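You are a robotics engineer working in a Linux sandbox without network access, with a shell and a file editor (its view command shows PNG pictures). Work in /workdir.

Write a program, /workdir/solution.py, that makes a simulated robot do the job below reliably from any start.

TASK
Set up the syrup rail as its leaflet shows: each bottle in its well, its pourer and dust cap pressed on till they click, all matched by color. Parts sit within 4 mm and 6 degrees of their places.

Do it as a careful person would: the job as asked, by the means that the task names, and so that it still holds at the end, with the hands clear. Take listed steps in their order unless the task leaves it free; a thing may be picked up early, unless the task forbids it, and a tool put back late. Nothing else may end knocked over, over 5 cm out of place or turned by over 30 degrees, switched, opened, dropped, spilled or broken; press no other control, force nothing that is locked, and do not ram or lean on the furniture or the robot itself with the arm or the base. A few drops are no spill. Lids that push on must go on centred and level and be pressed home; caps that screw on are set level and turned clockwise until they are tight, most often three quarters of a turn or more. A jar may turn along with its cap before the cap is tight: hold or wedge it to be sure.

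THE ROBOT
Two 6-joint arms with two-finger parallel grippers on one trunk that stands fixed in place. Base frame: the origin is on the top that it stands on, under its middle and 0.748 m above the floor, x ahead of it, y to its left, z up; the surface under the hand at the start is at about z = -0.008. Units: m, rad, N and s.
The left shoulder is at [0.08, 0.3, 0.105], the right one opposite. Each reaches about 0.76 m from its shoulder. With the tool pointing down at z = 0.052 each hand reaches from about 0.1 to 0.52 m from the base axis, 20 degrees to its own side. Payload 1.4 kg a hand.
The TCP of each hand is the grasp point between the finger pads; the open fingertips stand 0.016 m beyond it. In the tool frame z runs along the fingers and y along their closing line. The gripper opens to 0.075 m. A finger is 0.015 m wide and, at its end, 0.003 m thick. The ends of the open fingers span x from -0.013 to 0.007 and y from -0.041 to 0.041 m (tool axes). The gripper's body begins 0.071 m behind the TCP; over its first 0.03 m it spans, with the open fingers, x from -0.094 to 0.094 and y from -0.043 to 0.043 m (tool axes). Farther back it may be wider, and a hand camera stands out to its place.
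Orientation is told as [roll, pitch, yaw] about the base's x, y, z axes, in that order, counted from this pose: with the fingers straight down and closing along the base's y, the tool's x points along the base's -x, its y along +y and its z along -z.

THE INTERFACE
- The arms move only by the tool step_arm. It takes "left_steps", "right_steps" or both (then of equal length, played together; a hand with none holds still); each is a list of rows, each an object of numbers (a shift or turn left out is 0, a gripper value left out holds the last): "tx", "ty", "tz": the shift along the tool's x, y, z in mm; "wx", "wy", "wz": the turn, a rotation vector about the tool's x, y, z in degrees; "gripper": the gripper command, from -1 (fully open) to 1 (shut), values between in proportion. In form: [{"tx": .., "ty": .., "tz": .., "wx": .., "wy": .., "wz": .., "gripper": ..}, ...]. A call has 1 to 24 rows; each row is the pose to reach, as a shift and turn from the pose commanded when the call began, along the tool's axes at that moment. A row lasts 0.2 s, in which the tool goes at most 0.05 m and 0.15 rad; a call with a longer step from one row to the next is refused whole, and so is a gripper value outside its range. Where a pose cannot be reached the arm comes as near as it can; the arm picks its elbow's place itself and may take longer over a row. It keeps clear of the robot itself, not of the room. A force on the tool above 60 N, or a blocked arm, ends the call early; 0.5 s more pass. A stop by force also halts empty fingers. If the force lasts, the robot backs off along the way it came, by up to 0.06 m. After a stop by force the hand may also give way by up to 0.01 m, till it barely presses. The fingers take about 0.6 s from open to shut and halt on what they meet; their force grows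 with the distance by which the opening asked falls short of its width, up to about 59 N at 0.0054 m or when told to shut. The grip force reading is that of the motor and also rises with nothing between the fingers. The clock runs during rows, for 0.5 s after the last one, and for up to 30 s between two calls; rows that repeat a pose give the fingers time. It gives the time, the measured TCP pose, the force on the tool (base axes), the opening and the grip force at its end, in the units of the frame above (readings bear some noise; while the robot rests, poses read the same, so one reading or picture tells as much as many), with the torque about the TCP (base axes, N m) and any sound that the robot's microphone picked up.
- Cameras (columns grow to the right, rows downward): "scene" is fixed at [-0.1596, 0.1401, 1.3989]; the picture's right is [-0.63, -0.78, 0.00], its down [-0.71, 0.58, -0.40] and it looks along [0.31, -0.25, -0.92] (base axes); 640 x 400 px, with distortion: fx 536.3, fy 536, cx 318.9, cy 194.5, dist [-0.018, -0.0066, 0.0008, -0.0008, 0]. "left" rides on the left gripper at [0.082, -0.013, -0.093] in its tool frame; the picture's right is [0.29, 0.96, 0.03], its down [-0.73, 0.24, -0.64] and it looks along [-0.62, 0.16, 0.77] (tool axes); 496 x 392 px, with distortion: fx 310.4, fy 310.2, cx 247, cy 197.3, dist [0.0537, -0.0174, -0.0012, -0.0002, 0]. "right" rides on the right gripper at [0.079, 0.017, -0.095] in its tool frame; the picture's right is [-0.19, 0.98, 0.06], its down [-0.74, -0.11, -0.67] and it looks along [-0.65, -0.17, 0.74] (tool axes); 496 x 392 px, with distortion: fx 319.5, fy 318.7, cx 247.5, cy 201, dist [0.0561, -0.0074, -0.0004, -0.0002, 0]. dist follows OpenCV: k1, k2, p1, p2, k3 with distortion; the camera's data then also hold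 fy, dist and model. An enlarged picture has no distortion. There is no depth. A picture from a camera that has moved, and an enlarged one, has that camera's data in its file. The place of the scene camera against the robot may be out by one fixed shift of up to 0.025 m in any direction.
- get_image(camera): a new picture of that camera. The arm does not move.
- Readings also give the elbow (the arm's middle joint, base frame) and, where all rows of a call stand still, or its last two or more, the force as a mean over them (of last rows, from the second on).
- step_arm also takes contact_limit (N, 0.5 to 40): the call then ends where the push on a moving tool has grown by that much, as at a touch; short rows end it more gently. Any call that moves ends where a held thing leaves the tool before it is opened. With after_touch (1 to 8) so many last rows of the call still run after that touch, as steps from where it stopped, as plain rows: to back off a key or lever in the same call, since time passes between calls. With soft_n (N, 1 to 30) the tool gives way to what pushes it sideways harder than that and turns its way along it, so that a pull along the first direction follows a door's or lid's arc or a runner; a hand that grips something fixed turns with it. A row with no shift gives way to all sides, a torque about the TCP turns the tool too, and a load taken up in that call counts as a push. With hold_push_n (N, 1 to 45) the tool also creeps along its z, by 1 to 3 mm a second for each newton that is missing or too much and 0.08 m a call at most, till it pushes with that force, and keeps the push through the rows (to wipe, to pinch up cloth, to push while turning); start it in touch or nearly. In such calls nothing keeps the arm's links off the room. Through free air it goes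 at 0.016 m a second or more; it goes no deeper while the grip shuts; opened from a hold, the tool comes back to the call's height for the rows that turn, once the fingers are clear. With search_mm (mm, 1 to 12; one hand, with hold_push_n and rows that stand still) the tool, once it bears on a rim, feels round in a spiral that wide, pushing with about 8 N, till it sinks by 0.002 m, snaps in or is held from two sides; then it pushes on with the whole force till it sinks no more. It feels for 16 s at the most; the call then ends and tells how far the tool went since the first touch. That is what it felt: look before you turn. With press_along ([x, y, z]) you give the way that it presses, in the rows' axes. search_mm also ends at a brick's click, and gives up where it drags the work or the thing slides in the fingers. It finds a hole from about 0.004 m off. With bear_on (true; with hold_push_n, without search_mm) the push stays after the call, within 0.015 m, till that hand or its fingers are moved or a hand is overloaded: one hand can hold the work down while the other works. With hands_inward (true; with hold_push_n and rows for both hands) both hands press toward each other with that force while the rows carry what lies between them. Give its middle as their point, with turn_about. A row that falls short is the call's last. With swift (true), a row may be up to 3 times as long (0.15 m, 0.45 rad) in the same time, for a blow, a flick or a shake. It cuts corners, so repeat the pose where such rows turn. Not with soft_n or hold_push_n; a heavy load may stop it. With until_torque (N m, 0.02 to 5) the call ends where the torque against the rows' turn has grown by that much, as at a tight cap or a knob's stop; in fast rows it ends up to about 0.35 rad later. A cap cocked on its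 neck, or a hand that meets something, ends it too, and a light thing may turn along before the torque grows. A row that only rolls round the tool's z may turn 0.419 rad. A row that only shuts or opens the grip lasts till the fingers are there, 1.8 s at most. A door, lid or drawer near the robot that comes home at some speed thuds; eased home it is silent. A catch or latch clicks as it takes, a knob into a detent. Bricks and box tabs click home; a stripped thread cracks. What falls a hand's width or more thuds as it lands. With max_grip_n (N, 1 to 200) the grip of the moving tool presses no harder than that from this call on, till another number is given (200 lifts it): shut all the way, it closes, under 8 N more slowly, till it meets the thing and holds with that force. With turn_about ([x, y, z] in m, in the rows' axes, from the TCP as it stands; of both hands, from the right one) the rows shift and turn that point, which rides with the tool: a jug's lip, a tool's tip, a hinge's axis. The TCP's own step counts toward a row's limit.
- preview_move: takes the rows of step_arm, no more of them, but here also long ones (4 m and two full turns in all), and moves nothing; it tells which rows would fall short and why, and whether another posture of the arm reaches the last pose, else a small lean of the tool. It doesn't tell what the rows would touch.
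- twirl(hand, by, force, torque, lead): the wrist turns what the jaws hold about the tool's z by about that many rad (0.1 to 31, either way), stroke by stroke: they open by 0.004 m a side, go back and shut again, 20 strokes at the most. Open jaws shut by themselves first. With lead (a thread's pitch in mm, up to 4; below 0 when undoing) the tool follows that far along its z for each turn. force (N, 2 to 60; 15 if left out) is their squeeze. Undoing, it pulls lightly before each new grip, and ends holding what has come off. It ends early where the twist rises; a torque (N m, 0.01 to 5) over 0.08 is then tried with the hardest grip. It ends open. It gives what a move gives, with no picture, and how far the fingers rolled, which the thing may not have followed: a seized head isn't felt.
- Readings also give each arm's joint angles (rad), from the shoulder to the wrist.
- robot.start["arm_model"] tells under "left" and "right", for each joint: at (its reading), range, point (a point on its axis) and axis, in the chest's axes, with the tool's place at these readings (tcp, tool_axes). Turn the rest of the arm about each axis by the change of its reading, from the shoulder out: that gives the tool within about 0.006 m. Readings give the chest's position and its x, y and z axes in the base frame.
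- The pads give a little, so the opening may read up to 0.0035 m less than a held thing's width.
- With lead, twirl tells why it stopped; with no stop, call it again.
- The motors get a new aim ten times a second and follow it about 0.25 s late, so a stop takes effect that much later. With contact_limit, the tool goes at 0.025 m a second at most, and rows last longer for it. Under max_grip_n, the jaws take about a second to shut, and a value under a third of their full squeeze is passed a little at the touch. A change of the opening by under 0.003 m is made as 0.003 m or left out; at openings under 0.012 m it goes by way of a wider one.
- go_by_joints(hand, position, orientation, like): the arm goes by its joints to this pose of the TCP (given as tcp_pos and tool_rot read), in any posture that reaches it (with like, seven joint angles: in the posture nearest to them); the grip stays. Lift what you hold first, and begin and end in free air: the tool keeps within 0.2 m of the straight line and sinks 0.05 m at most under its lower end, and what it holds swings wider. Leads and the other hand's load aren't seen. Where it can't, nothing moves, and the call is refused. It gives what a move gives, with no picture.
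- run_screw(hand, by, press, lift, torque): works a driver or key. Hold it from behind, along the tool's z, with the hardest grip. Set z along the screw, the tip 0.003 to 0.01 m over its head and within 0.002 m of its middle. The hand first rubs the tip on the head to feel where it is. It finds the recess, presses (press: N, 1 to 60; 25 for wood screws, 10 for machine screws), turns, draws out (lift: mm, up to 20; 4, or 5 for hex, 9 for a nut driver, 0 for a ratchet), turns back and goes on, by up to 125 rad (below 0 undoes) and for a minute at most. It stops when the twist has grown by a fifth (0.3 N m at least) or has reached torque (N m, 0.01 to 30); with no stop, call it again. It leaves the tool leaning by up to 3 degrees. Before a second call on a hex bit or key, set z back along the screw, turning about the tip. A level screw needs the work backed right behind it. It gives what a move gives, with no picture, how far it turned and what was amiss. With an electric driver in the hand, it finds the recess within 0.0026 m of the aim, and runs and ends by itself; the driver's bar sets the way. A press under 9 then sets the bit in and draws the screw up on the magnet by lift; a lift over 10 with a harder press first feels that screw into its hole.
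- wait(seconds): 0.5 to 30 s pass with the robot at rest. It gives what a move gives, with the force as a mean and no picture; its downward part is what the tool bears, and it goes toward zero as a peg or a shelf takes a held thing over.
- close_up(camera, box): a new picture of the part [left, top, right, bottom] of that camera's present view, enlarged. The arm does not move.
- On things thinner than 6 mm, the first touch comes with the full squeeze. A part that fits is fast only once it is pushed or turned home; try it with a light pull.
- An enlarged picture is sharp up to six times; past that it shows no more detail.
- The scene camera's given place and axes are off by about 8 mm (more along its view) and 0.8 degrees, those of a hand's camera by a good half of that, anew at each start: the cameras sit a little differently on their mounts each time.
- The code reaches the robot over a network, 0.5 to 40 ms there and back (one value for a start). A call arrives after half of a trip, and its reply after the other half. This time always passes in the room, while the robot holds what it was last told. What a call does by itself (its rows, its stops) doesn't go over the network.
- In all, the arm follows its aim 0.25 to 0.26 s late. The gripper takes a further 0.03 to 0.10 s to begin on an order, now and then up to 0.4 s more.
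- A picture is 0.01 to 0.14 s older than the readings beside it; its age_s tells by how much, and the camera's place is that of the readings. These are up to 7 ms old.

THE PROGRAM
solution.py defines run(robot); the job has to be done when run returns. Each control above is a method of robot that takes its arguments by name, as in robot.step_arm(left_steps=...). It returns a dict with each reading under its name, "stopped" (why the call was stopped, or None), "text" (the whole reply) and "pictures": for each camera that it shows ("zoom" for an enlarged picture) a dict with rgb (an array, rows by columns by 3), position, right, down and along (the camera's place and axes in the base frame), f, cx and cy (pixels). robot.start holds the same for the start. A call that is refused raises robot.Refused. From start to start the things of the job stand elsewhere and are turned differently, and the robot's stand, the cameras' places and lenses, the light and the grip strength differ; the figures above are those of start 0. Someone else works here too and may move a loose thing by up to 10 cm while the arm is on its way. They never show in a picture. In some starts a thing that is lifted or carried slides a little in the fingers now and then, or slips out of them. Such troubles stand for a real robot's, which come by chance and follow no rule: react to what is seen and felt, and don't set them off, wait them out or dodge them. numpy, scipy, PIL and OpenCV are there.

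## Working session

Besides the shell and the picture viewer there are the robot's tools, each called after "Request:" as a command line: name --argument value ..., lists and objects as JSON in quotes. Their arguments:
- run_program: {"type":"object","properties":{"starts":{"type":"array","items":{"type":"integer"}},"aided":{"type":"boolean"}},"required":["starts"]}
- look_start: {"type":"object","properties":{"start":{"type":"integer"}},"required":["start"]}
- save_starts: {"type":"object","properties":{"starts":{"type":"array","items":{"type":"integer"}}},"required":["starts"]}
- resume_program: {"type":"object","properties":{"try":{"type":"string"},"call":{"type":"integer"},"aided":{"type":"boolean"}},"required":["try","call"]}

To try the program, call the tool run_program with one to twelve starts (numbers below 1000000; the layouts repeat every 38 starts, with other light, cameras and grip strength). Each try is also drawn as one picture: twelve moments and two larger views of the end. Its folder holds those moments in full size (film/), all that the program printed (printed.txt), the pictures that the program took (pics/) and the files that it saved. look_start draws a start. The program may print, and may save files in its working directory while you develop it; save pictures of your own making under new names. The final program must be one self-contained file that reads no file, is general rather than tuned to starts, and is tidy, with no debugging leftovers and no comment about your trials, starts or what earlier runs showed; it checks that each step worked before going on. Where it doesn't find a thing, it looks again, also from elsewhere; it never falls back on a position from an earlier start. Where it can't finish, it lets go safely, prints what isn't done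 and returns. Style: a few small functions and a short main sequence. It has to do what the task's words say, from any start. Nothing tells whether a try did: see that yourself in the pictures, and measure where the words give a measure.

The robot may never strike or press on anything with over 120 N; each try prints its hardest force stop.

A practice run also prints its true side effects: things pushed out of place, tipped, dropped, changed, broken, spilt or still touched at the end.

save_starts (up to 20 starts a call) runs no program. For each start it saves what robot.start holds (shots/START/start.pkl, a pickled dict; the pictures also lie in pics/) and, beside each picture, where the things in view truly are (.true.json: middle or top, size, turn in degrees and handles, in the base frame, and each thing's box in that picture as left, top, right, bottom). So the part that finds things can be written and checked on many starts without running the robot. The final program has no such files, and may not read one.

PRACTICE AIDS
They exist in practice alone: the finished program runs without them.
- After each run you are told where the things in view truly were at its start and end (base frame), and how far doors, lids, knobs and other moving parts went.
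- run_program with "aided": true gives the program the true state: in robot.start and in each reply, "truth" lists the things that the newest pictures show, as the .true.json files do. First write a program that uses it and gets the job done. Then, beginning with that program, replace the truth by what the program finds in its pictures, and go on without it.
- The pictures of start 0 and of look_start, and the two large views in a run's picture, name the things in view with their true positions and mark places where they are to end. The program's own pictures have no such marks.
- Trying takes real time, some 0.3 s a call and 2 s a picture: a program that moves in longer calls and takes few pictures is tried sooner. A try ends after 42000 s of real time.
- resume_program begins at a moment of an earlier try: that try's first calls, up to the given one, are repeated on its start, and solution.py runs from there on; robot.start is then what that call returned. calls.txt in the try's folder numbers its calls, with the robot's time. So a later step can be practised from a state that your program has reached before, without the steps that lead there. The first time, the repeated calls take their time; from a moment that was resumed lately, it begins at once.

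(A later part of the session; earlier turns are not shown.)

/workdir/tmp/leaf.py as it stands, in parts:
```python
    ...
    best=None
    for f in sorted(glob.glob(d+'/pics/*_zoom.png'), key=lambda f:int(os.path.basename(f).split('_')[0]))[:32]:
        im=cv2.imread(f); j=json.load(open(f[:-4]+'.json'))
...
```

View /workdir/tmp/end044c.png

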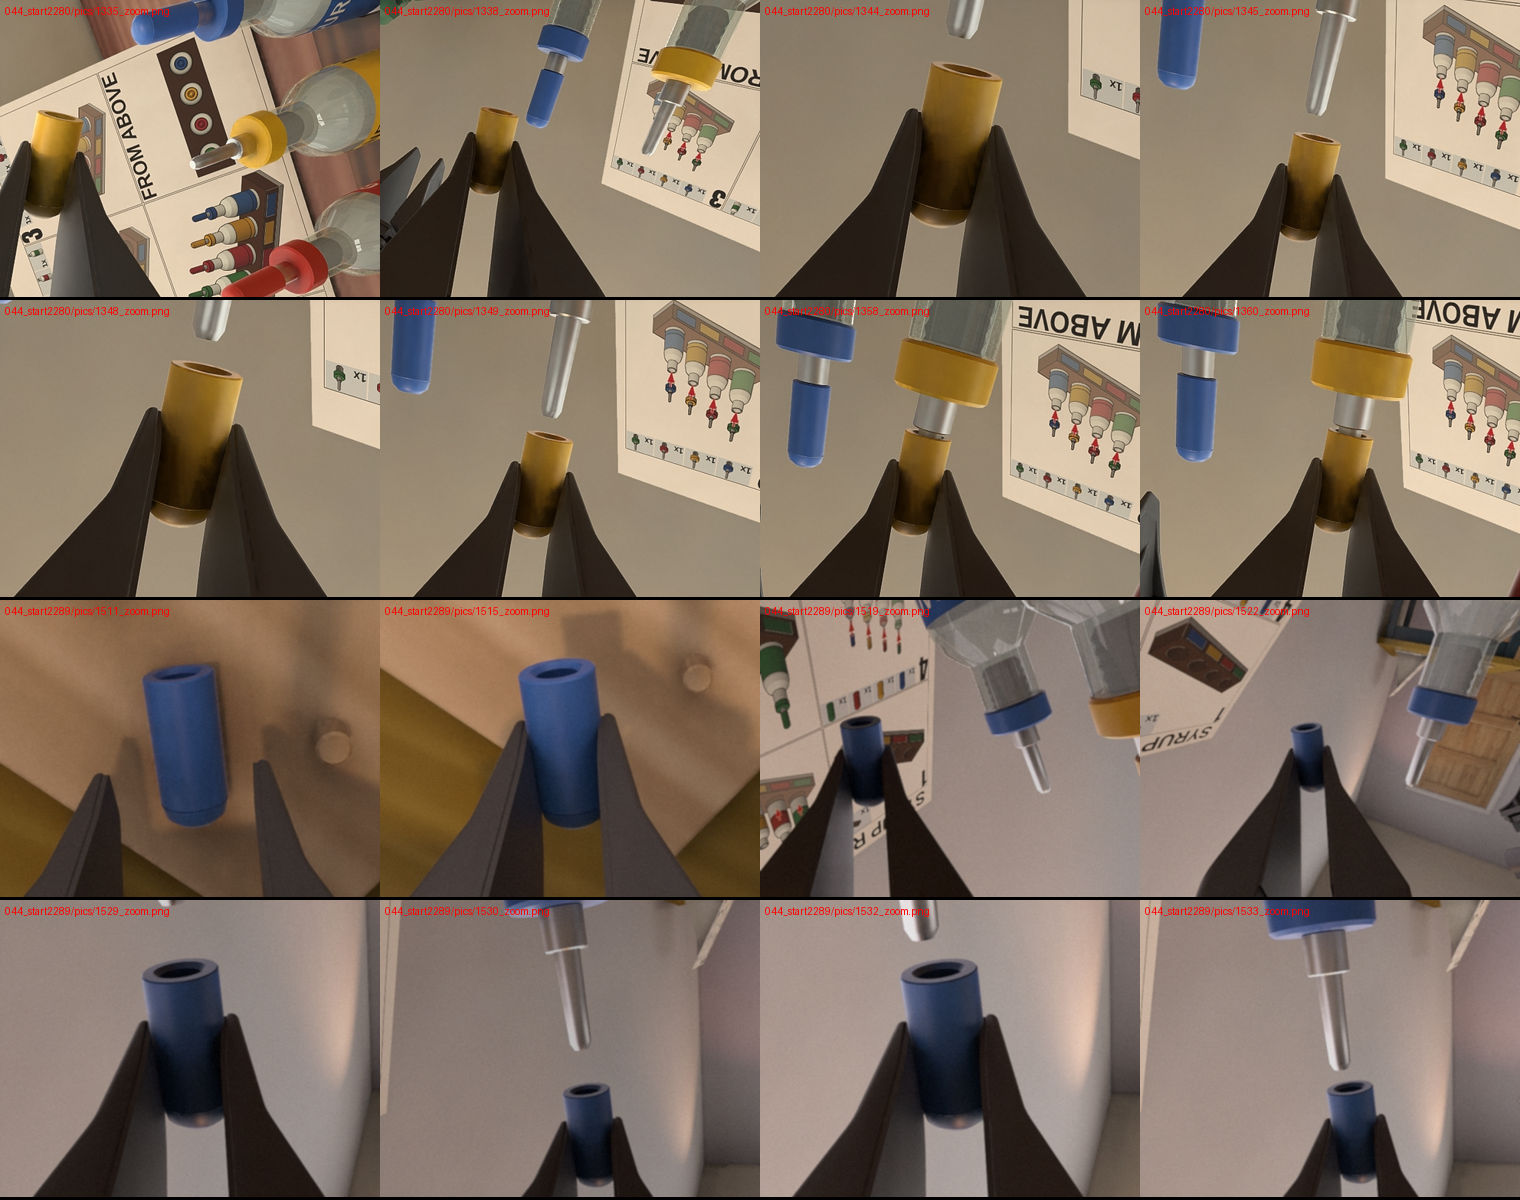

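Request:
run_program --starts '[2297,2299,2301,2302,2303,2305,2307,2308,2309,2311,2312,2313]' --aided false

```text
start 2297: the program ran to its end; ended at 2353 s after 1586 calls; force stops 0; side effects: none; picture: runs/045_start2297/film.png
truly, at the start (base frame, m): syrup rail middle [0.331, -0.167, 0.019], turned -91.0 degrees; mint bottle middle [0.439, -0.101, 0.018], turned 180.0 degrees; grenadine bottle middle [0.164, 0.165, 0.018], turned -81.0 degrees; honey bottle middle [0.307, 0.042, 0.068], turned -84.0 degrees; curacao bottle middle [0.535, 0.155, 0.02], turned -89.0 degrees; green pourer middle [0.407, -0.575, 0.011], turned 122.0 degrees; green dust cap middle [0.218, -0.603, 0.012], turned -3.0 degrees; red pourer middle [0.392, -0.402, 0.011], turned -43.0 degrees; red dust cap middle [0.208, -0.45, 0.012], turned 29.0 degrees; yellow pourer middle [0.4, -0.652, 0.011], turned 173.0 degrees; yellow dust cap middle [0.215, -0.402, 0.012], turned 24.0 degrees; blue pourer middle [0.451, -0.464, 0.013], turned 177.0 degrees; blue dust cap middle [0.224, -0.558, 0.012], turned 53.0 degrees; pourer board middle [0.287, -0.509, 0.011], turned -90.0 degrees; syrup bottle board middle [0.353, 0.089, 0.005], turned -90.0 degrees; folded green t-shirt middle [0.088, -0.837, 0.007]
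truly, at the end (base frame, m): syrup rail middle [0.331, -0.167, 0.019], turned -91.0 degrees; mint bottle middle [0.334, -0.069, 0.072], turned -138.0 degrees; grenadine bottle middle [0.333, -0.135, 0.072], turned 15.0 degrees; honey bottle middle [0.332, -0.201, 0.072], turned 8.0 degrees; curacao bottle middle [0.33, -0.265, 0.072], turned -132.0 degrees; green pourer middle [0.334, -0.069, 0.149], turned -167.0 degrees; green dust cap middle [0.334, -0.069, 0.171], turned -178.0 degrees; red pourer middle [0.333, -0.135, 0.149], turned 166.0 degrees; red dust cap middle [0.333, -0.135, 0.171], turned 142.0 degrees; yellow pourer middle [0.332, -0.201, 0.149], turned -161.0 degrees; yellow dust cap middle [0.332, -0.201, 0.171], turned 106.0 degrees; blue pourer middle [0.33, -0.265, 0.149], turned 53.0 degrees; blue dust cap middle [0.33, -0.265, 0.171], turned -55.0 degrees; pourer board middle [0.289, -0.508, 0.011], turned -90.0 degrees; folded green t-shirt middle [0.082, -0.843, 0.026]; folded green t-shirt middle [0.088, -0.837, 0.007]

start 2299: the simulator could not run this start; take another

start 2301: the program ran to its end; ended at 1568 s after 1145 calls; force stops 0; side effects: none; picture: runs/045_start2301/film.png
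truly, at the start (base frame, m): syrup rail middle [0.332, -0.016, 0.017], turned -151.0 degrees; mint bottle middle [0.32, 0.212, 0.067], turned 141.0 degrees; grenadine bottle middle [0.19, 0.3, 0.06], turned -123.0 degrees; honey bottle middle [0.39, 0.327, 0.067], turned -71.0 degrees; curacao bottle middle [0.412, 0.235, 0.067], turned 11.0 degrees; green pourer middle [0.561, -0.374, 0.009], turned 172.0 degrees; green dust cap middle [0.267, -0.332, 0.01], turned 108.0 degrees; red pourer middle [0.475, -0.222, 0.009], turned -151.0 degrees; red dust cap middle [0.336, -0.426, 0.01], turned 138.0 degrees; yellow pourer middle [0.402, -0.397, 0.016], turned 126.0 degrees; yellow dust cap middle [0.237, -0.29, 0.006], turned -156.0 degrees; blue pourer middle [0.401, -0.287, 0.036], turned 143.0 degrees; blue dust cap middle [0.313, -0.4, 0.01], turned -179.0 degrees; pourer board middle [0.367, -0.331, 0.009], turned -68.0 degrees; syrup bottle board middle [0.355, 0.27, 0.003], turned -76.0 degrees; syrup rail leaflet middle [0.594, -0.03, 0.122], turned -83.0 degrees
truly, at the end (base frame, m): syrup rail middle [0.332, -0.016, 0.017], turned -151.0 degrees; mint bottle middle [0.42, 0.032, 0.071], turned 144.0 degrees; grenadine bottle middle [0.361, 0.001, 0.071], turned -145.0 degrees; honey bottle middle [0.303, -0.032, 0.071], turned -79.0 degrees; curacao bottle middle [0.245, -0.063, 0.071], turned 9.0 degrees; green pourer middle [0.42, 0.032, 0.149], turned -139.0 degrees; green dust cap middle [0.42, 0.032, 0.172], turned -113.0 degrees; red pourer middle [0.361, 0.001, 0.149], turned -105.0 degrees; red dust cap middle [0.361, 0.001, 0.172], turned -176.0 degrees; yellow pourer middle [0.303, -0.032, 0.149], turned -123.0 degrees; blue pourer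 middle [0.245, -0.063, 0.149], turned 167.0 degrees; blue dust cap middle [0.245, -0.063, 0.172], turned -174.0 degrees; folded green t-shirt middle [0.209, -0.685, 0.023]; pourer board middle [0.367, -0.33, 0.009], turned -68.0 degrees; syrup bottle board middle [0.355, 0.27, 0.003], turned -76.0 degrees

start 2302: the program ran to its end; ended at 1467 s after 1100 calls; force stops 0; side effects: none; picture: runs/045_start2302/film.png
truly, at the start (base frame, m): syrup rail middle [0.352, -0.057, 0.021], turned -79.0 degrees; mint bottle middle [0.264, 0.285, 0.074], turned 88.0 degrees; grenadine bottle middle [0.361, 0.179, 0.074], turned 53.0 degrees; honey bottle middle [0.26, 0.183, 0.074], turned -30.0 degrees; curacao bottle middle [0.343, 0.415, 0.02], turned 5.0 degrees; green pourer middle [0.494, -0.415, 0.02], turned -62.0 degrees; green dust cap middle [0.342, -0.369, 0.013], turned -156.0 degrees; red pourer middle [0.467, -0.233, 0.012], turned 9.0 degrees; red dust cap middle [0.334, -0.527, 0.005], turned -28.0 degrees; yellow pourer middle [0.493, -0.491, 0.02], turned -69.0 degrees; yellow dust cap middle [0.309, -0.318, 0.013], turned 136.0 degrees; blue pourer middle [0.452, -0.348, 0.041], turned 103.0 degrees; blue dust cap middle [0.333, -0.432, 0.013], turned 59.0 degrees; folded green t-shirt middle [0.238, -0.723, 0.026]; folded green t-shirt middle [0.244, -0.716, 0.007]; syrup bottle board middle [0.313, 0.232, 0.006], turned -92.0 degrees
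truly, at the end (base frame, m): syrup rail middle [0.352, -0.057, 0.021], turned -79.0 degrees; mint bottle middle [0.333, 0.047, 0.078], turned 97.0 degrees; grenadine bottle middle [0.347, -0.022, 0.078], turned -42.0 degrees; honey bottle middle [0.36, -0.092, 0.078], turned 15.0 degrees; curacao bottle middle [0.372, -0.162, 0.078], turned -140.0 degrees; green pourer middle [0.333, 0.047, 0.162], turned 151.0 degrees; green dust cap middle [0.333, 0.047, 0.186], turned 178.0 degrees; red pourer middle [0.347, -0.022, 0.162], turned 113.0 degrees; red dust cap middle [0.347, -0.022, 0.186], turned 40.0 degrees; yellow pourer middle [0.36, -0.092, 0.162], turned 146.0 degrees; yellow dust cap middle [0.36, -0.092, 0.186], turned -163.0 degrees; blue pourer middle [0.372, -0.162, 0.162], turned -171.0 degrees; blue dust cap middle [0.372, -0.162, 0.186], turned -140.0 degrees; folded green t-shirt middle [0.238, -0.723, 0.026]; folded green t-shirt middle [0.244, -0.716, 0.007]; pourer board middle [0.403, -0.38, 0.012], turned -87.0 degrees

start 2303: the program ran to its end; ended at 3291 s after 2282 calls; force stops 1, the hardest at 60 N; side effects: none; picture: runs/045_start2303/film.png
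truly, at the start (base frame, m): syrup rail middle [0.353, 0.103, 0.02], turned -82.0 degrees; mint bottle middle [0.514, 0.405, 0.019], turned -86.0 degrees; grenadine bottle middle [0.101, 0.45, 0.019], turned 95.0 degrees; honey bottle middle [0.214, 0.373, 0.077], turned -96.0 degrees; curacao bottle middle [0.326, 0.489, 0.077], turned -109.0 degrees; green pourer middle [0.479, -0.207, 0.019], turned -95.0 degrees; green dust cap middle [0.352, -0.151, 0.012], turned -136.0 degrees; red pourer middle [0.478, -0.062, 0.019], turned 111.0 degrees; red dust cap middle [0.387, -0.28, 0.012], turned 167.0 degrees; yellow pourer middle [0.511, -0.272, 0.019], turned -139.0 degrees; yellow dust cap middle [0.307, -0.106, 0.012], turned 145.0 degrees; blue pourer middle [0.448, -0.164, 0.041], turned 14.0 degrees; blue dust cap middle [0.315, -0.247, 0.012], turned -107.0 degrees; pourer board middle [0.401, -0.206, 0.011], turned -78.0 degrees; syrup bottle board middle [0.313, 0.386, 0.004], turned -87.0 degrees; syrup rail leaflet middle [0.611, 0.134, 0.119], turned -82.0 degrees
truly, at the end (base frame, m): syrup rail middle [0.353, 0.103, 0.02], turned -82.0 degrees; mint bottle middle [0.337, 0.216, 0.081], turned -138.0 degrees; grenadine bottle middle [0.348, 0.14, 0.081], turned -57.0 degrees; honey bottle middle [0.364, 0.084, 0.068], turned 85.0 degrees; curacao bottle middle [0.367, -0.01, 0.081], turned -176.0 degrees; green pourer middle [0.337, 0.216, 0.17], turned -170.0 degrees; green dust cap middle [0.337, 0.216, 0.196], turned -153.0 degrees; red pourer middle [0.21, 0.09, 0.01], turned -76.0 degrees; red dust cap middle [0.387, -0.28, 0.012], turned 166.0 degrees; yellow pourer middle [0.193, -0.077, 0.014], turned 36.0 degrees; yellow dust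 cap middle [0.307, -0.106, 0.012], turned 145.0 degrees; blue pourer middle [0.367, -0.01, 0.17], turned 31.0 degrees; blue dust cap middle [0.367, -0.01, 0.196], turned -98.0 degrees; folded green t-shirt middle [0.236, -0.578, 0.024]; folded green t-shirt middle [0.236, -0.57, 0.005]; syrup bottle board middle [0.313, 0.386, 0.004], turned -87.0 degrees
Not finished: the red pourer is not home.
Not finished: the yellow pourer is not home.
Not finished: the red cap is not home.
Not finished: the yellow cap is not home.

start 2305: the program ran to its end; ended at 1450 s after 1079 calls; force stops 0; side effects: none; picture: runs/045_start2305/film.png
truly, at the start (base frame, m): syrup rail middle [0.333, 0.062, 0.019], turned -30.0 degrees; mint bottle middle [0.389, 0.32, 0.074], turned -88.0 degrees; grenadine bottle middle [0.235, 0.459, 0.074], turned -17.0 degrees; honey bottle middle [0.238, 0.367, 0.074], turned 45.0 degrees; curacao bottle middle [0.433, 0.579, 0.019], turned -5.0 degrees; green pourer middle [0.409, -0.229, 0.019], turned 13.0 degrees; green dust cap middle [0.249, -0.192, 0.004], turned 123.0 degrees; red pourer middle [0.474, -0.129, 0.01], turned -61.0 degrees; red dust cap middle [0.335, -0.344, 0.012], turned -117.0 degrees; yellow pourer middle [0.429, -0.177, 0.04], turned 180.0 degrees; yellow dust cap middle [0.267, -0.089, 0.004], turned -83.0 degrees; blue pourer middle [0.451, -0.294, 0.04], turned 10.0 degrees; blue dust cap middle [0.293, -0.274, 0.012], turned 92.0 degrees; pourer board middle [0.384, -0.216, 0.011], turned -79.0 degrees; syrup bottle board middle [0.336, 0.37, 0.004], turned -88.0 degrees; syrup rail leaflet middle [0.591, 0.127, 0.125], turned -85.0 degrees
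truly, at the end (base frame, m): syrup rail middle [0.333, 0.062, 0.019], turned -30.0 degrees; mint bottle middle [0.239, 0.115, 0.078], turned -119.0 degrees; curacao bottle middle [0.428, 0.009, 0.078], turned -18.0 degrees; yellow pourer middle [0.366, 0.044, 0.163], turned -144.0 degrees; blue pourer middle [0.428, 0.009, 0.163], turned 85.0 degrees; blue dust cap middle [0.428, 0.009, 0.187], turned -177.0 degrees; syrup bottle board middle [0.336, 0.37, 0.004], turned -88.0 degrees

start 2307: the program ran to its end; ended at 1694 s after 1188 calls; force stops 0; side effects: none; picture: runs/045_start2307/film.png
truly, at the start (base frame, m): syrup rail middle [0.309, -0.092, 0.013], turned 105.0 degrees; mint bottle middle [0.447, 0.108, 0.065], turned 57.0 degrees; grenadine bottle middle [0.353, 0.284, 0.065], turned -112.0 degrees; honey bottle middle [0.319, 0.183, 0.065], turned 70.0 degrees; curacao bottle middle [0.491, 0.333, 0.012], turned 153.0 degrees; green pourer middle [0.371, -0.481, 0.012], turned 145.0 degrees; green dust cap middle [0.187, -0.369, -0.002], turned 165.0 degrees; red pourer middle [0.338, -0.259, 0.004], turned 84.0 degrees; red dust cap middle [0.216, -0.482, 0.006], turned 81.0 degrees; yellow pourer middle [0.32, -0.515, 0.012], turned 64.0 degrees; yellow dust cap middle [0.202, -0.257, -0.002], turned 143.0 degrees; blue pourer middle [0.299, -0.379, 0.012], turned 171.0 degrees; blue dust cap middle [0.175, -0.401, -0.002], turned -26.0 degrees; syrup bottle board middle [0.415, 0.169, -0.001], turned -107.0 degrees; pourer board middle [0.302, -0.408, 0.005], turned -98.0 degrees; folded green t-shirt middle [0.015, -0.654, 0.019]
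truly, at the end (base frame, m): syrup rail middle [0.309, -0.092, 0.013], turned 105.0 degrees; mint bottle middle [0.336, -0.19, 0.068], turned 82.0 degrees; grenadine bottle middle [0.319, -0.124, 0.068], turned 166.0 degrees; honey bottle middle [0.301, -0.058, 0.068], turned -51.0 degrees; curacao bottle middle [0.281, 0.006, 0.068], turned 85.0 degrees; green pourer middle [0.336, -0.19, 0.149], turned -109.0 degrees; green dust cap middle [0.336, -0.19, 0.172], turned 118.0 degrees; red pourer middle [0.319, -0.124, 0.149], turned -76.0 degrees; red dust cap middle [0.319, -0.124, 0.172], turned 167.0 degrees; yellow pourer middle [0.301, -0.058, 0.149], turned 78.0 degrees; yellow dust cap middle [0.301, -0.058, 0.172], turned 151.0 degrees; blue pourer middle [0.281, 0.006, 0.149], turned -151.0 degrees; blue dust cap middle [0.281, 0.006, 0.172], turned -168.0 degrees; folded green t-shirt middle [0.015, -0.654, 0.019]; folded green t-shirt middle [0.022, -0.65, 0.0]; pourer board middle [0.303, -0.41, 0.005], turned -98.0 degrees

start 2308: the program ran to its end; ended at 2306 s after 1744 calls; force stops 0; side effects: none; picture: runs/045_start2308/film.png
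truly, at the start (base frame, m): syrup rail middle [0.266, -0.122, 0.018], turned -14.0 degrees; mint bottle middle [0.222, 0.15, 0.07], turned 89.0 degrees; honey bottle middle [0.283, 0.222, 0.07], turned 36.0 degrees; curacao bottle middle [0.363, 0.328, 0.063], turned 19.0 degrees; green pourer middle [0.372, -0.406, 0.018], turned -128.0 degrees; green dust cap middle [0.252, -0.33, 0.011], turned -90.0 degrees; red pourer middle [0.381, -0.277, 0.018], turned -135.0 degrees; red dust cap middle [0.261, -0.445, 0.011], turned -15.0 degrees; yellow pourer middle [0.411, -0.512, 0.009], turned 8.0 degrees; yellow dust cap middle [0.257, -0.295, 0.011], turned 41.0 degrees; blue pourer middle [0.616, -0.286, 0.01], turned -150.0 degrees; blue dust cap middle [0.269, -0.398, 0.011], turned 62.0 degrees; pourer board middle [0.345, -0.384, 0.01], turned -93.0 degrees; syrup bottle board middle [0.255, 0.212, 0.004], turned -73.0 degrees; syrup rail leaflet middle [0.532, 0.035, 0.126], turned -86.0 degrees
truly, at the end (base frame, m): syrup rail middle [0.266, -0.123, 0.018], turned -14.0 degrees; mint bottle middle [0.165, -0.098, 0.074], turned 95.0 degrees; grenadine bottle middle [0.231, -0.114, 0.074], turned 18.0 degrees; honey bottle middle [0.299, -0.131, 0.074], turned 119.0 degrees; curacao bottle middle [0.367, -0.148, 0.074], turned -63.0 degrees; green pourer middle [0.165, -0.098, 0.156], turned -103.0 degrees; green dust cap middle [0.165, -0.098, 0.179], turned 52.0 degrees; red pourer middle [0.231, -0.114, 0.156], turned -74.0 degrees; red dust cap middle [0.231, -0.114, 0.179], turned -96.0 degrees; yellow pourer middle [0.299, -0.131, 0.156], turned -107.0 degrees; yellow dust cap middle [0.299, -0.131, 0.179], turned 72.0 degrees; blue pourer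 middle [0.367, -0.148, 0.156], turned 146.0 degrees; blue dust cap middle [0.367, -0.148, 0.179], turned -136.0 degrees; folded green t-shirt middle [0.199, -0.784, 0.024]; folded green t-shirt middle [0.203, -0.776, 0.005]; pourer board middle [0.345, -0.384, 0.01], turned -93.0 degrees

start 2309: the program ran to its end; ended at 1641 s after 1144 calls; force stops 0; side effects: none; picture: runs/045_start2309/film.png
truly, at the start (base frame, m): syrup rail middle [0.352, -0.009, 0.018], turned -85.0 degrees; mint bottle middle [0.411, 0.215, 0.074], turned 82.0 degrees; grenadine bottle middle [0.223, 0.158, 0.074], turned -139.0 degrees; honey bottle middle [0.227, 0.313, 0.074], turned -66.0 degrees; curacao bottle middle [0.512, 0.282, 0.018], turned 96.0 degrees; green pourer middle [0.389, -0.38, 0.017], turned -109.0 degrees; green dust cap middle [0.34, -0.327, 0.01], turned 140.0 degrees; red pourer middle [0.397, -0.231, 0.039], turned 28.0 degrees; red dust cap middle [0.298, -0.458, 0.01], turned -15.0 degrees; yellow pourer middle [0.436, -0.429, 0.018], turned -180.0 degrees; yellow dust cap middle [0.309, -0.26, 0.01], turned 102.0 degrees; blue pourer middle [0.431, -0.275, 0.018], turned -120.0 degrees; pourer board middle [0.356, -0.328, 0.009], turned -83.0 degrees; syrup bottle board middle [0.292, 0.276, 0.003], turned -75.0 degrees; syrup rail leaflet middle [0.59, 0.005, 0.119], turned -82.0 degrees; green t-shirt middle [0.588, -0.661, 0.035], its own corners (two of the hem, then the upper outer ends) [[0.448, -0.634, -0.004], [0.586, -0.643, -0.004], [0.512, -0.748, -0.003], [0.509, -0.592, -0.005]], the middle of its top edge [0.728, -0.653, 0.003], 13% lying open
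truly, at the end (base frame, m): syrup rail middle [0.352, -0.009, 0.018], turned -85.0 degrees; mint bottle middle [0.343, 0.102, 0.079], turned 49.0 degrees; honey bottle middle [0.355, -0.046, 0.079], turned -167.0 degrees; curacao bottle middle [0.362, -0.119, 0.079], turned 167.0 degrees; green pourer middle [0.343, 0.102, 0.166], turned 100.0 degrees; green dust cap middle [0.343, 0.102, 0.191], turned -171.0 degrees; red dust cap middle [0.348, 0.027, 0.191], turned -161.0 degrees; blue pourer middle [0.362, -0.119, 0.166], turned -178.0 degrees; blue dust cap middle [0.362, -0.119, 0.191], turned 130.0 degrees; folded green t-shirt middle [0.22, -0.696, 0.023]; folded green t-shirt middle [0.228, -0.692, 0.004]; pourer board middle [0.356, -0.328, 0.009], turned -83.0 degrees; syrup bottle board middle [0.292, 0.276, 0.003], turned -75.0 degrees

start 2311: the program ran to its end; ended at 1519 s after 1088 calls; force stops 0; side effects: none; picture: runs/045_start2311/film.png
truly, at the start (base frame, m): syrup rail middle [0.296, -0.14, 0.018], turned -124.0 degrees; mint bottle middle [0.316, 0.182, 0.069], turned -86.0 degrees; grenadine bottle middle [0.218, 0.17, 0.033], turned 58.0 degrees; honey bottle middle [0.085, 0.142, 0.017], turned -78.0 degrees; curacao bottle middle [0.309, 0.28, 0.069], turned 71.0 degrees; green pourer middle [0.48, -0.37, 0.01], turned 73.0 degrees; green dust cap middle [0.31, -0.394, 0.011], turned -57.0 degrees; red pourer middle [0.444, -0.279, 0.01], turned 83.0 degrees; red dust cap middle [0.38, -0.488, 0.019], turned -65.0 degrees; yellow pourer middle [0.48, -0.448, 0.017], turned -117.0 degrees; blue pourer middle [0.371, -0.368, 0.017], turned 150.0 degrees; pourer board middle [0.373, -0.415,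 0.01], turned -61.0 degrees; syrup bottle board middle [0.264, 0.227, 0.004], turned -86.0 degrees; syrup rail leaflet middle [0.575, -0.083, 0.122], turned -79.0 degrees
truly, at the end (base frame, m): syrup rail middle [0.296, -0.14, 0.018], turned -124.0 degrees; mint bottle middle [0.352, -0.056, 0.073], turned -109.0 degrees; grenadine bottle middle [0.315, -0.111, 0.073], turned 105.0 degrees; honey bottle middle [0.278, -0.169, 0.073], turned -17.0 degrees; curacao bottle middle [0.241, -0.225, 0.073], turned 20.0 degrees; green pourer middle [0.352, -0.056, 0.152], turned -161.0 degrees; green dust cap middle [0.352, -0.056, 0.175], turned -176.0 degrees; red pourer middle [0.315, -0.111, 0.152], turned -164.0 degrees; red dust cap middle [0.315, -0.111, 0.175], turned -116.0 degrees; yellow pourer middle [0.278, -0.169, 0.152], turned -180.0 degrees; yellow dust cap middle [0.278, -0.169, 0.175], turned 0.0 degrees; blue pourer middle [0.241, -0.225, 0.152], turned 69.0 degrees; blue dust cap middle [0.241, -0.225, 0.175], turned -135.0 degrees; pourer board middle [0.373, -0.416, 0.01], turned -61.0 degrees; folded green t-shirt middle [0.257, -0.772, 0.024]; folded green t-shirt middle [0.255, -0.763, 0.005]

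start 2312: the program ran to its end; ended at 1782 s after 1274 calls; force stops 0; side effects: none; picture: runs/045_start2312/film.png
truly, at the start (base frame, m): syrup rail middle [0.342, -0.106, 0.021], turned 44.0 degrees; mint bottle middle [0.516, 0.262, 0.02], turned -83.0 degrees; grenadine bottle middle [0.174, 0.348, 0.022], turned 87.0 degrees; honey bottle middle [0.283, 0.186, 0.071], turned -74.0 degrees; curacao bottle middle [0.378, 0.281, 0.071], turned 68.0 degrees; green pourer middle [0.426, -0.389, 0.039], turned 0.0 degrees; green dust cap middle [0.28, -0.358, 0.006], turned -167.0 degrees; red pourer middle [0.484, -0.166, 0.013], turned -132.0 degrees; red dust cap middle [0.315, -0.475, 0.01], turned -119.0 degrees; yellow pourer middle [0.513, -0.446, 0.02], turned 124.0 degrees; yellow dust cap middle [0.341, -0.281, 0.022], turned 70.0 degrees; blue pourer middle [0.489, -0.303, 0.013], turned -22.0 degrees; blue dust cap middle [0.294, -0.417, 0.006], turned 127.0 degrees; pourer board middle [0.399, -0.37, 0.013], turned -74.0 degrees; syrup bottle board middle [0.331, 0.233, 0.007], turned -90.0 degrees; syrup rail leaflet middle [0.594, -0.033, 0.128], turned -83.0 degrees
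truly, at the end (base frame, m): syrup rail middle [0.342, -0.106, 0.021], turned 44.0 degrees; mint bottle middle [0.27, -0.176, 0.075], turned 169.0 degrees; grenadine bottle middle [0.318, -0.129, 0.075], turned 145.0 degrees; honey bottle middle [0.366, -0.084, 0.075], turned 169.0 degrees; curacao bottle middle [0.415, -0.037, 0.075], turned -12.0 degrees; green pourer middle [0.27, -0.176, 0.153], turned 57.0 degrees; green dust cap middle [0.27, -0.176, 0.176], turned 159.0 degrees; red pourer middle [0.318, -0.129, 0.153], turned 91.0 degrees; red dust cap middle [0.318, -0.129, 0.176], turned -164.0 degrees; yellow pourer middle [0.366, -0.084, 0.153], turned 176.0 degrees; yellow dust cap middle [0.366, -0.084, 0.176], turned 140.0 degrees; blue pourer middle [0.415, -0.037, 0.153], turned 87.0 degrees; blue dust cap middle [0.415, -0.037, 0.176], turned 157.0 degrees; folded green t-shirt middle [0.253, -0.724, 0.028]; folded green t-shirt middle [0.261, -0.72, 0.009]; pourer board middle [0.4, -0.37, 0.013], turned -74.0 degrees

start 2313: the program ran to its end; ended at 1459 s after 1059 calls; force stops 0; side effects: none; picture: runs/045_start2313/film.png
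truly, at the start (base frame, m): syrup rail middle [0.37, -0.034, 0.019], turned -74.0 degrees; mint bottle middle [0.368, 0.188, 0.07], turned -170.0 degrees; grenadine bottle middle [0.296, 0.228, 0.07], turned 123.0 degrees; honey bottle middle [0.135, 0.148, 0.02], turned 92.0 degrees; curacao bottle middle [0.362, 0.284, 0.07], turned -104.0 degrees; green pourer middle [0.418, -0.4, 0.019], turned 134.0 degrees; green dust cap middle [0.285, -0.376, 0.012], turned -51.0 degrees; red pourer middle [0.366, -0.22, 0.011], turned 45.0 degrees; red dust cap middle [0.272, -0.469, 0.021], turned 36.0 degrees; yellow pourer middle [0.422, -0.46, 0.019], turned -148.0 degrees; yellow dust cap middle [0.216, -0.339, 0.012], turned 37.0 degrees; blue pourer middle [0.391, -0.323, 0.019], turned 150.0 degrees; blue dust cap middle [0.283, -0.433, 0.012], turned -10.0 degrees; syrup bottle board middle [0.317, 0.233, 0.005], turned -87.0 degrees; pourer board middle [0.318, -0.374, 0.011], turned -80.0 degrees; syrup rail leaflet middle [0.568, -0.041, 0.12], turned -88.0 degrees
truly, at the end (base frame, m): syrup rail middle [0.37, -0.034, 0.019], turned -74.0 degrees; mint bottle middle [0.341, 0.063, 0.074], turned 113.0 degrees; grenadine bottle middle [0.359, -0.002, 0.074], turned 180.0 degrees; honey bottle middle [0.381, -0.066, 0.074], turned -108.0 degrees; curacao bottle middle [0.399, -0.131, 0.074], turned -92.0 degrees; green pourer middle [0.341, 0.063, 0.153], turned -162.0 degrees; green dust cap middle [0.341, 0.063, 0.176], turned -134.0 degrees; red pourer middle [0.359, -0.002, 0.153], turned -173.0 degrees; red dust cap middle [0.359, -0.002, 0.176], turned -6.0 degrees; yellow pourer middle [0.381, -0.066, 0.153], turned -161.0 degrees; yellow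 dust cap middle [0.381, -0.066, 0.176], turned -103.0 degrees; blue pourer middle [0.399, -0.131, 0.153], turned -85.0 degrees; blue dust cap middle [0.399, -0.131, 0.176], turned -134.0 degrees; folded green t-shirt middle [0.138, -0.731, 0.026]; folded green t-shirt middle [0.144, -0.724, 0.007]; pourer board middle [0.319, -0.374, 0.011], turned -80.0 degrees
```

View /workdir/runs/045_start2303/film.png

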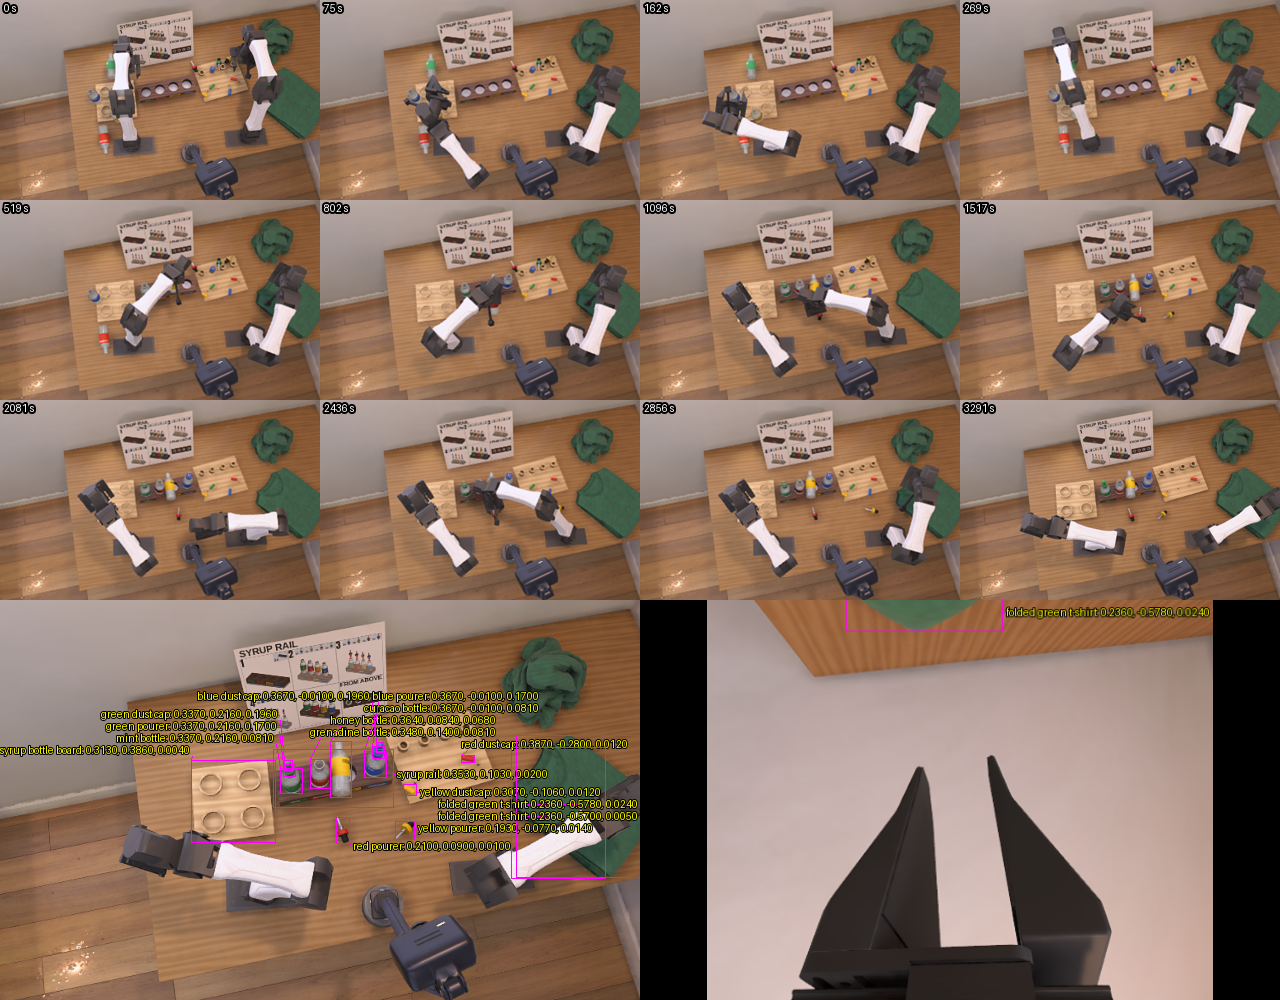

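```bash
cd /workdir; cmp solution.py final_043.py; cat runs/045_start2303/printed.txt; ls runs/045_start2303/film; ls runs/045_start2303/pics | grep png | sed 's/_zoom.png//' | sort -n | tr '\n' ' '; grep -v "step_arm$\|wait$\|close_up$\|preview_move$\|go_by_joints$" runs/045_start2303/calls.txt | head -20
```

```text
Not finished: the red pourer is not home.
Not finished: the yellow pourer is not home.
Not finished: the red cap is not home.
Not finished: the yellow cap is not home.
00_0s.png
01_75s.png
02_162s.png
03_269s.png
04_519s.png
05_802s.png
06_1096s.png
07_1517s.png
08_2081s.png
09_2436s.png
10_2856s.png
11_3291s.png
000_left.png 000_right.png 000_scene.png 011 014 018 023 027 032 037 040 044 047 051 054 058 062 065 069 073 076 080 085 088 092 095 099 102 106 109 113 116 120 123 127 135 139 142 145 149 152 155 160 164 167 173 176 179 183 186 189 192 197 200 203 209 210 213 214 226 228 232 249 250 253 254 265 267 274 278 281 287 290 307 308 311 312 347 348 351 352 362 364 369 374 377 382 384 456 457 461 462 475 477 481 484 488 493 495 513 514 517 518 530 532 543 544 547 548 562 564 568 584 585 588 589 600 602 606 609 613 620 622 640 641 644 645 656 658 664 679 680 683 684 695 697 701 705 708 715 716 718 719 750 752 776 777 780 781 792 794 798 814 815 819 820 830 832 844 845 849 850 861 863 868 881 882 885 886 897 899 903 907 911 935 938 941 944 947 950 953 956 960 964 970 973 976 979 982 985 989 994 998 1002 1008 1009 1012 1013 1025 1027 1032 1036 1040 1045 1046 1048 1049 1082 1084 1108 1109 1112 1113 1125 1127 1139 1140 1143 1144 1155 1157 1161 1165 1169 1192 1195 1198 1202 1206 1209 1212 1215 1218 1221 1227 1230 1233 1236 1239 1244 1249 1253 1256 1259 1265 1266 1269 1270 1284 1286 1297 1298 1302 1303 1314 1316 1320 1324 1327 1396 1399 1402 1405 1408 1411 1414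 1417 1421 1425 1430 1433 1436 1439 1442 1446 1449 1452 1455 1460 1465 1466 1469 1470 1481 1483 1487 1491 1495 1518 1521 1524 1527 1530 1533 1537 1541 1544 1547 1552 1555 1558 1561 1564 1567 1570 1573 1577 1580 1587 1588 1591 1592 1603 1605 1617 1618 1621 1622 1633 1635 1639 1643 1647 1670 1673 1676 1679 1682 1685 1688 1691 1696 1699 1705 1708 1711 1714 1717 1720 1723 1726 1730 1734 1740 1741 1744 1745 1758 1760 1772 1773 1777 1778 1789 1791 1795 1798 1801 1824 1827 1830 1833 1836 1839 1842 1845 1848 1853 1860 1863 1866 1869 1872 1875 1878 1881 1884 1888 1894 1895 1898 1899 1911 1913 1926 1927 1931 1932 1945 1947 1951 1954 1957 1979 1982 1985 1988 1991 1994 1997 2000 2003 2006 2013 2016 2019 2022 2025 2028 2031 2034 2038 2041 2049 2050 2053 2054 2067 2069 2081 2082 2085 2086 2097 2099 2103 2108 2112 2134 2137 2140 2143 2146 2149 2152 2155 2158 2163 2169 2172 2175 2178 2181 2185 2188 2191 2194 2197 2202 2203 2206 2207 2219 2221 2225 2231 2235 2241 2242 2244 2245 2254 2256 2280 2282 2301 2302 2305 2306 2317 2319 2323 2326 2330 2336 2337 2339 2340 2349 2351 
```

```bash
cd /workdir && cat > tmp/zm.py <<'E'
import sys
from PIL import Image, ImageDraw
run, out, cols = sys.argv[1], sys.argv[2], int(sys.argv[3])
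ns = sys.argv[4:]
w = 1600 // cols; h = int(w * 0.79)
M = Image.new('RGB', (w * cols, h * ((len(ns) + cols - 1) // cols)))
for i, n in enumerate(ns):
    t = Image.open(f'runs/{run}/pics/{int(n):03d}_zoom.png').convert('RGB'); t.thumbnail((w, h))
    ImageDraw.Draw(t).text((5, 5), n, fill='cyan'); M.paste(t, (w * (i % cols), h * (i // cols)))
M.save(out)
E
python tmp/zm.py 045_start2303 tmp/a.png 5 456 457 461 462 475 477 481 484 488 493 495 513 514 517 518 606 609 613 620 622; sed -n 465,500p runs/045_start2303/calls.txt | tr '\n' ';'
```

```text
465 673.1 s close_up;466 673.2 s close_up;467 674.8 s step_arm;468 676.1 s wait;469 676.1 s close_up;470 676.1 s close_up;471 684.8 s step_arm;472 684.8 s preview_move;473 684.9 s preview_move;474 684.9 s preview_move;475 684.9 s preview_move;476 687.1 s step_arm;477 688.3 s step_arm;478 689.4 s step_arm;479 690.6 s step_arm;480 692.7 s step_arm;481 692.8 s close_up;482 695.1 s step_arm;483 695.2 s close_up;484 697.2 s step_arm;485 697.9 s go_by_joints;486 698.7 s go_by_joints;487 699.4 s step_arm;488 703.4 s step_arm;489 704.1 s go_by_joints;490 704.8 s go_by_joints;491 707.8 s step_arm;492 709.6 s step_arm;493 710.9 s wait;494 711.0 s close_up;495 711.0 s close_up;496 712.4 s step_arm;497 713.7 s wait;498 713.7 s close_up;499 713.8 s close_up;500 716.0 s step_arm;
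```

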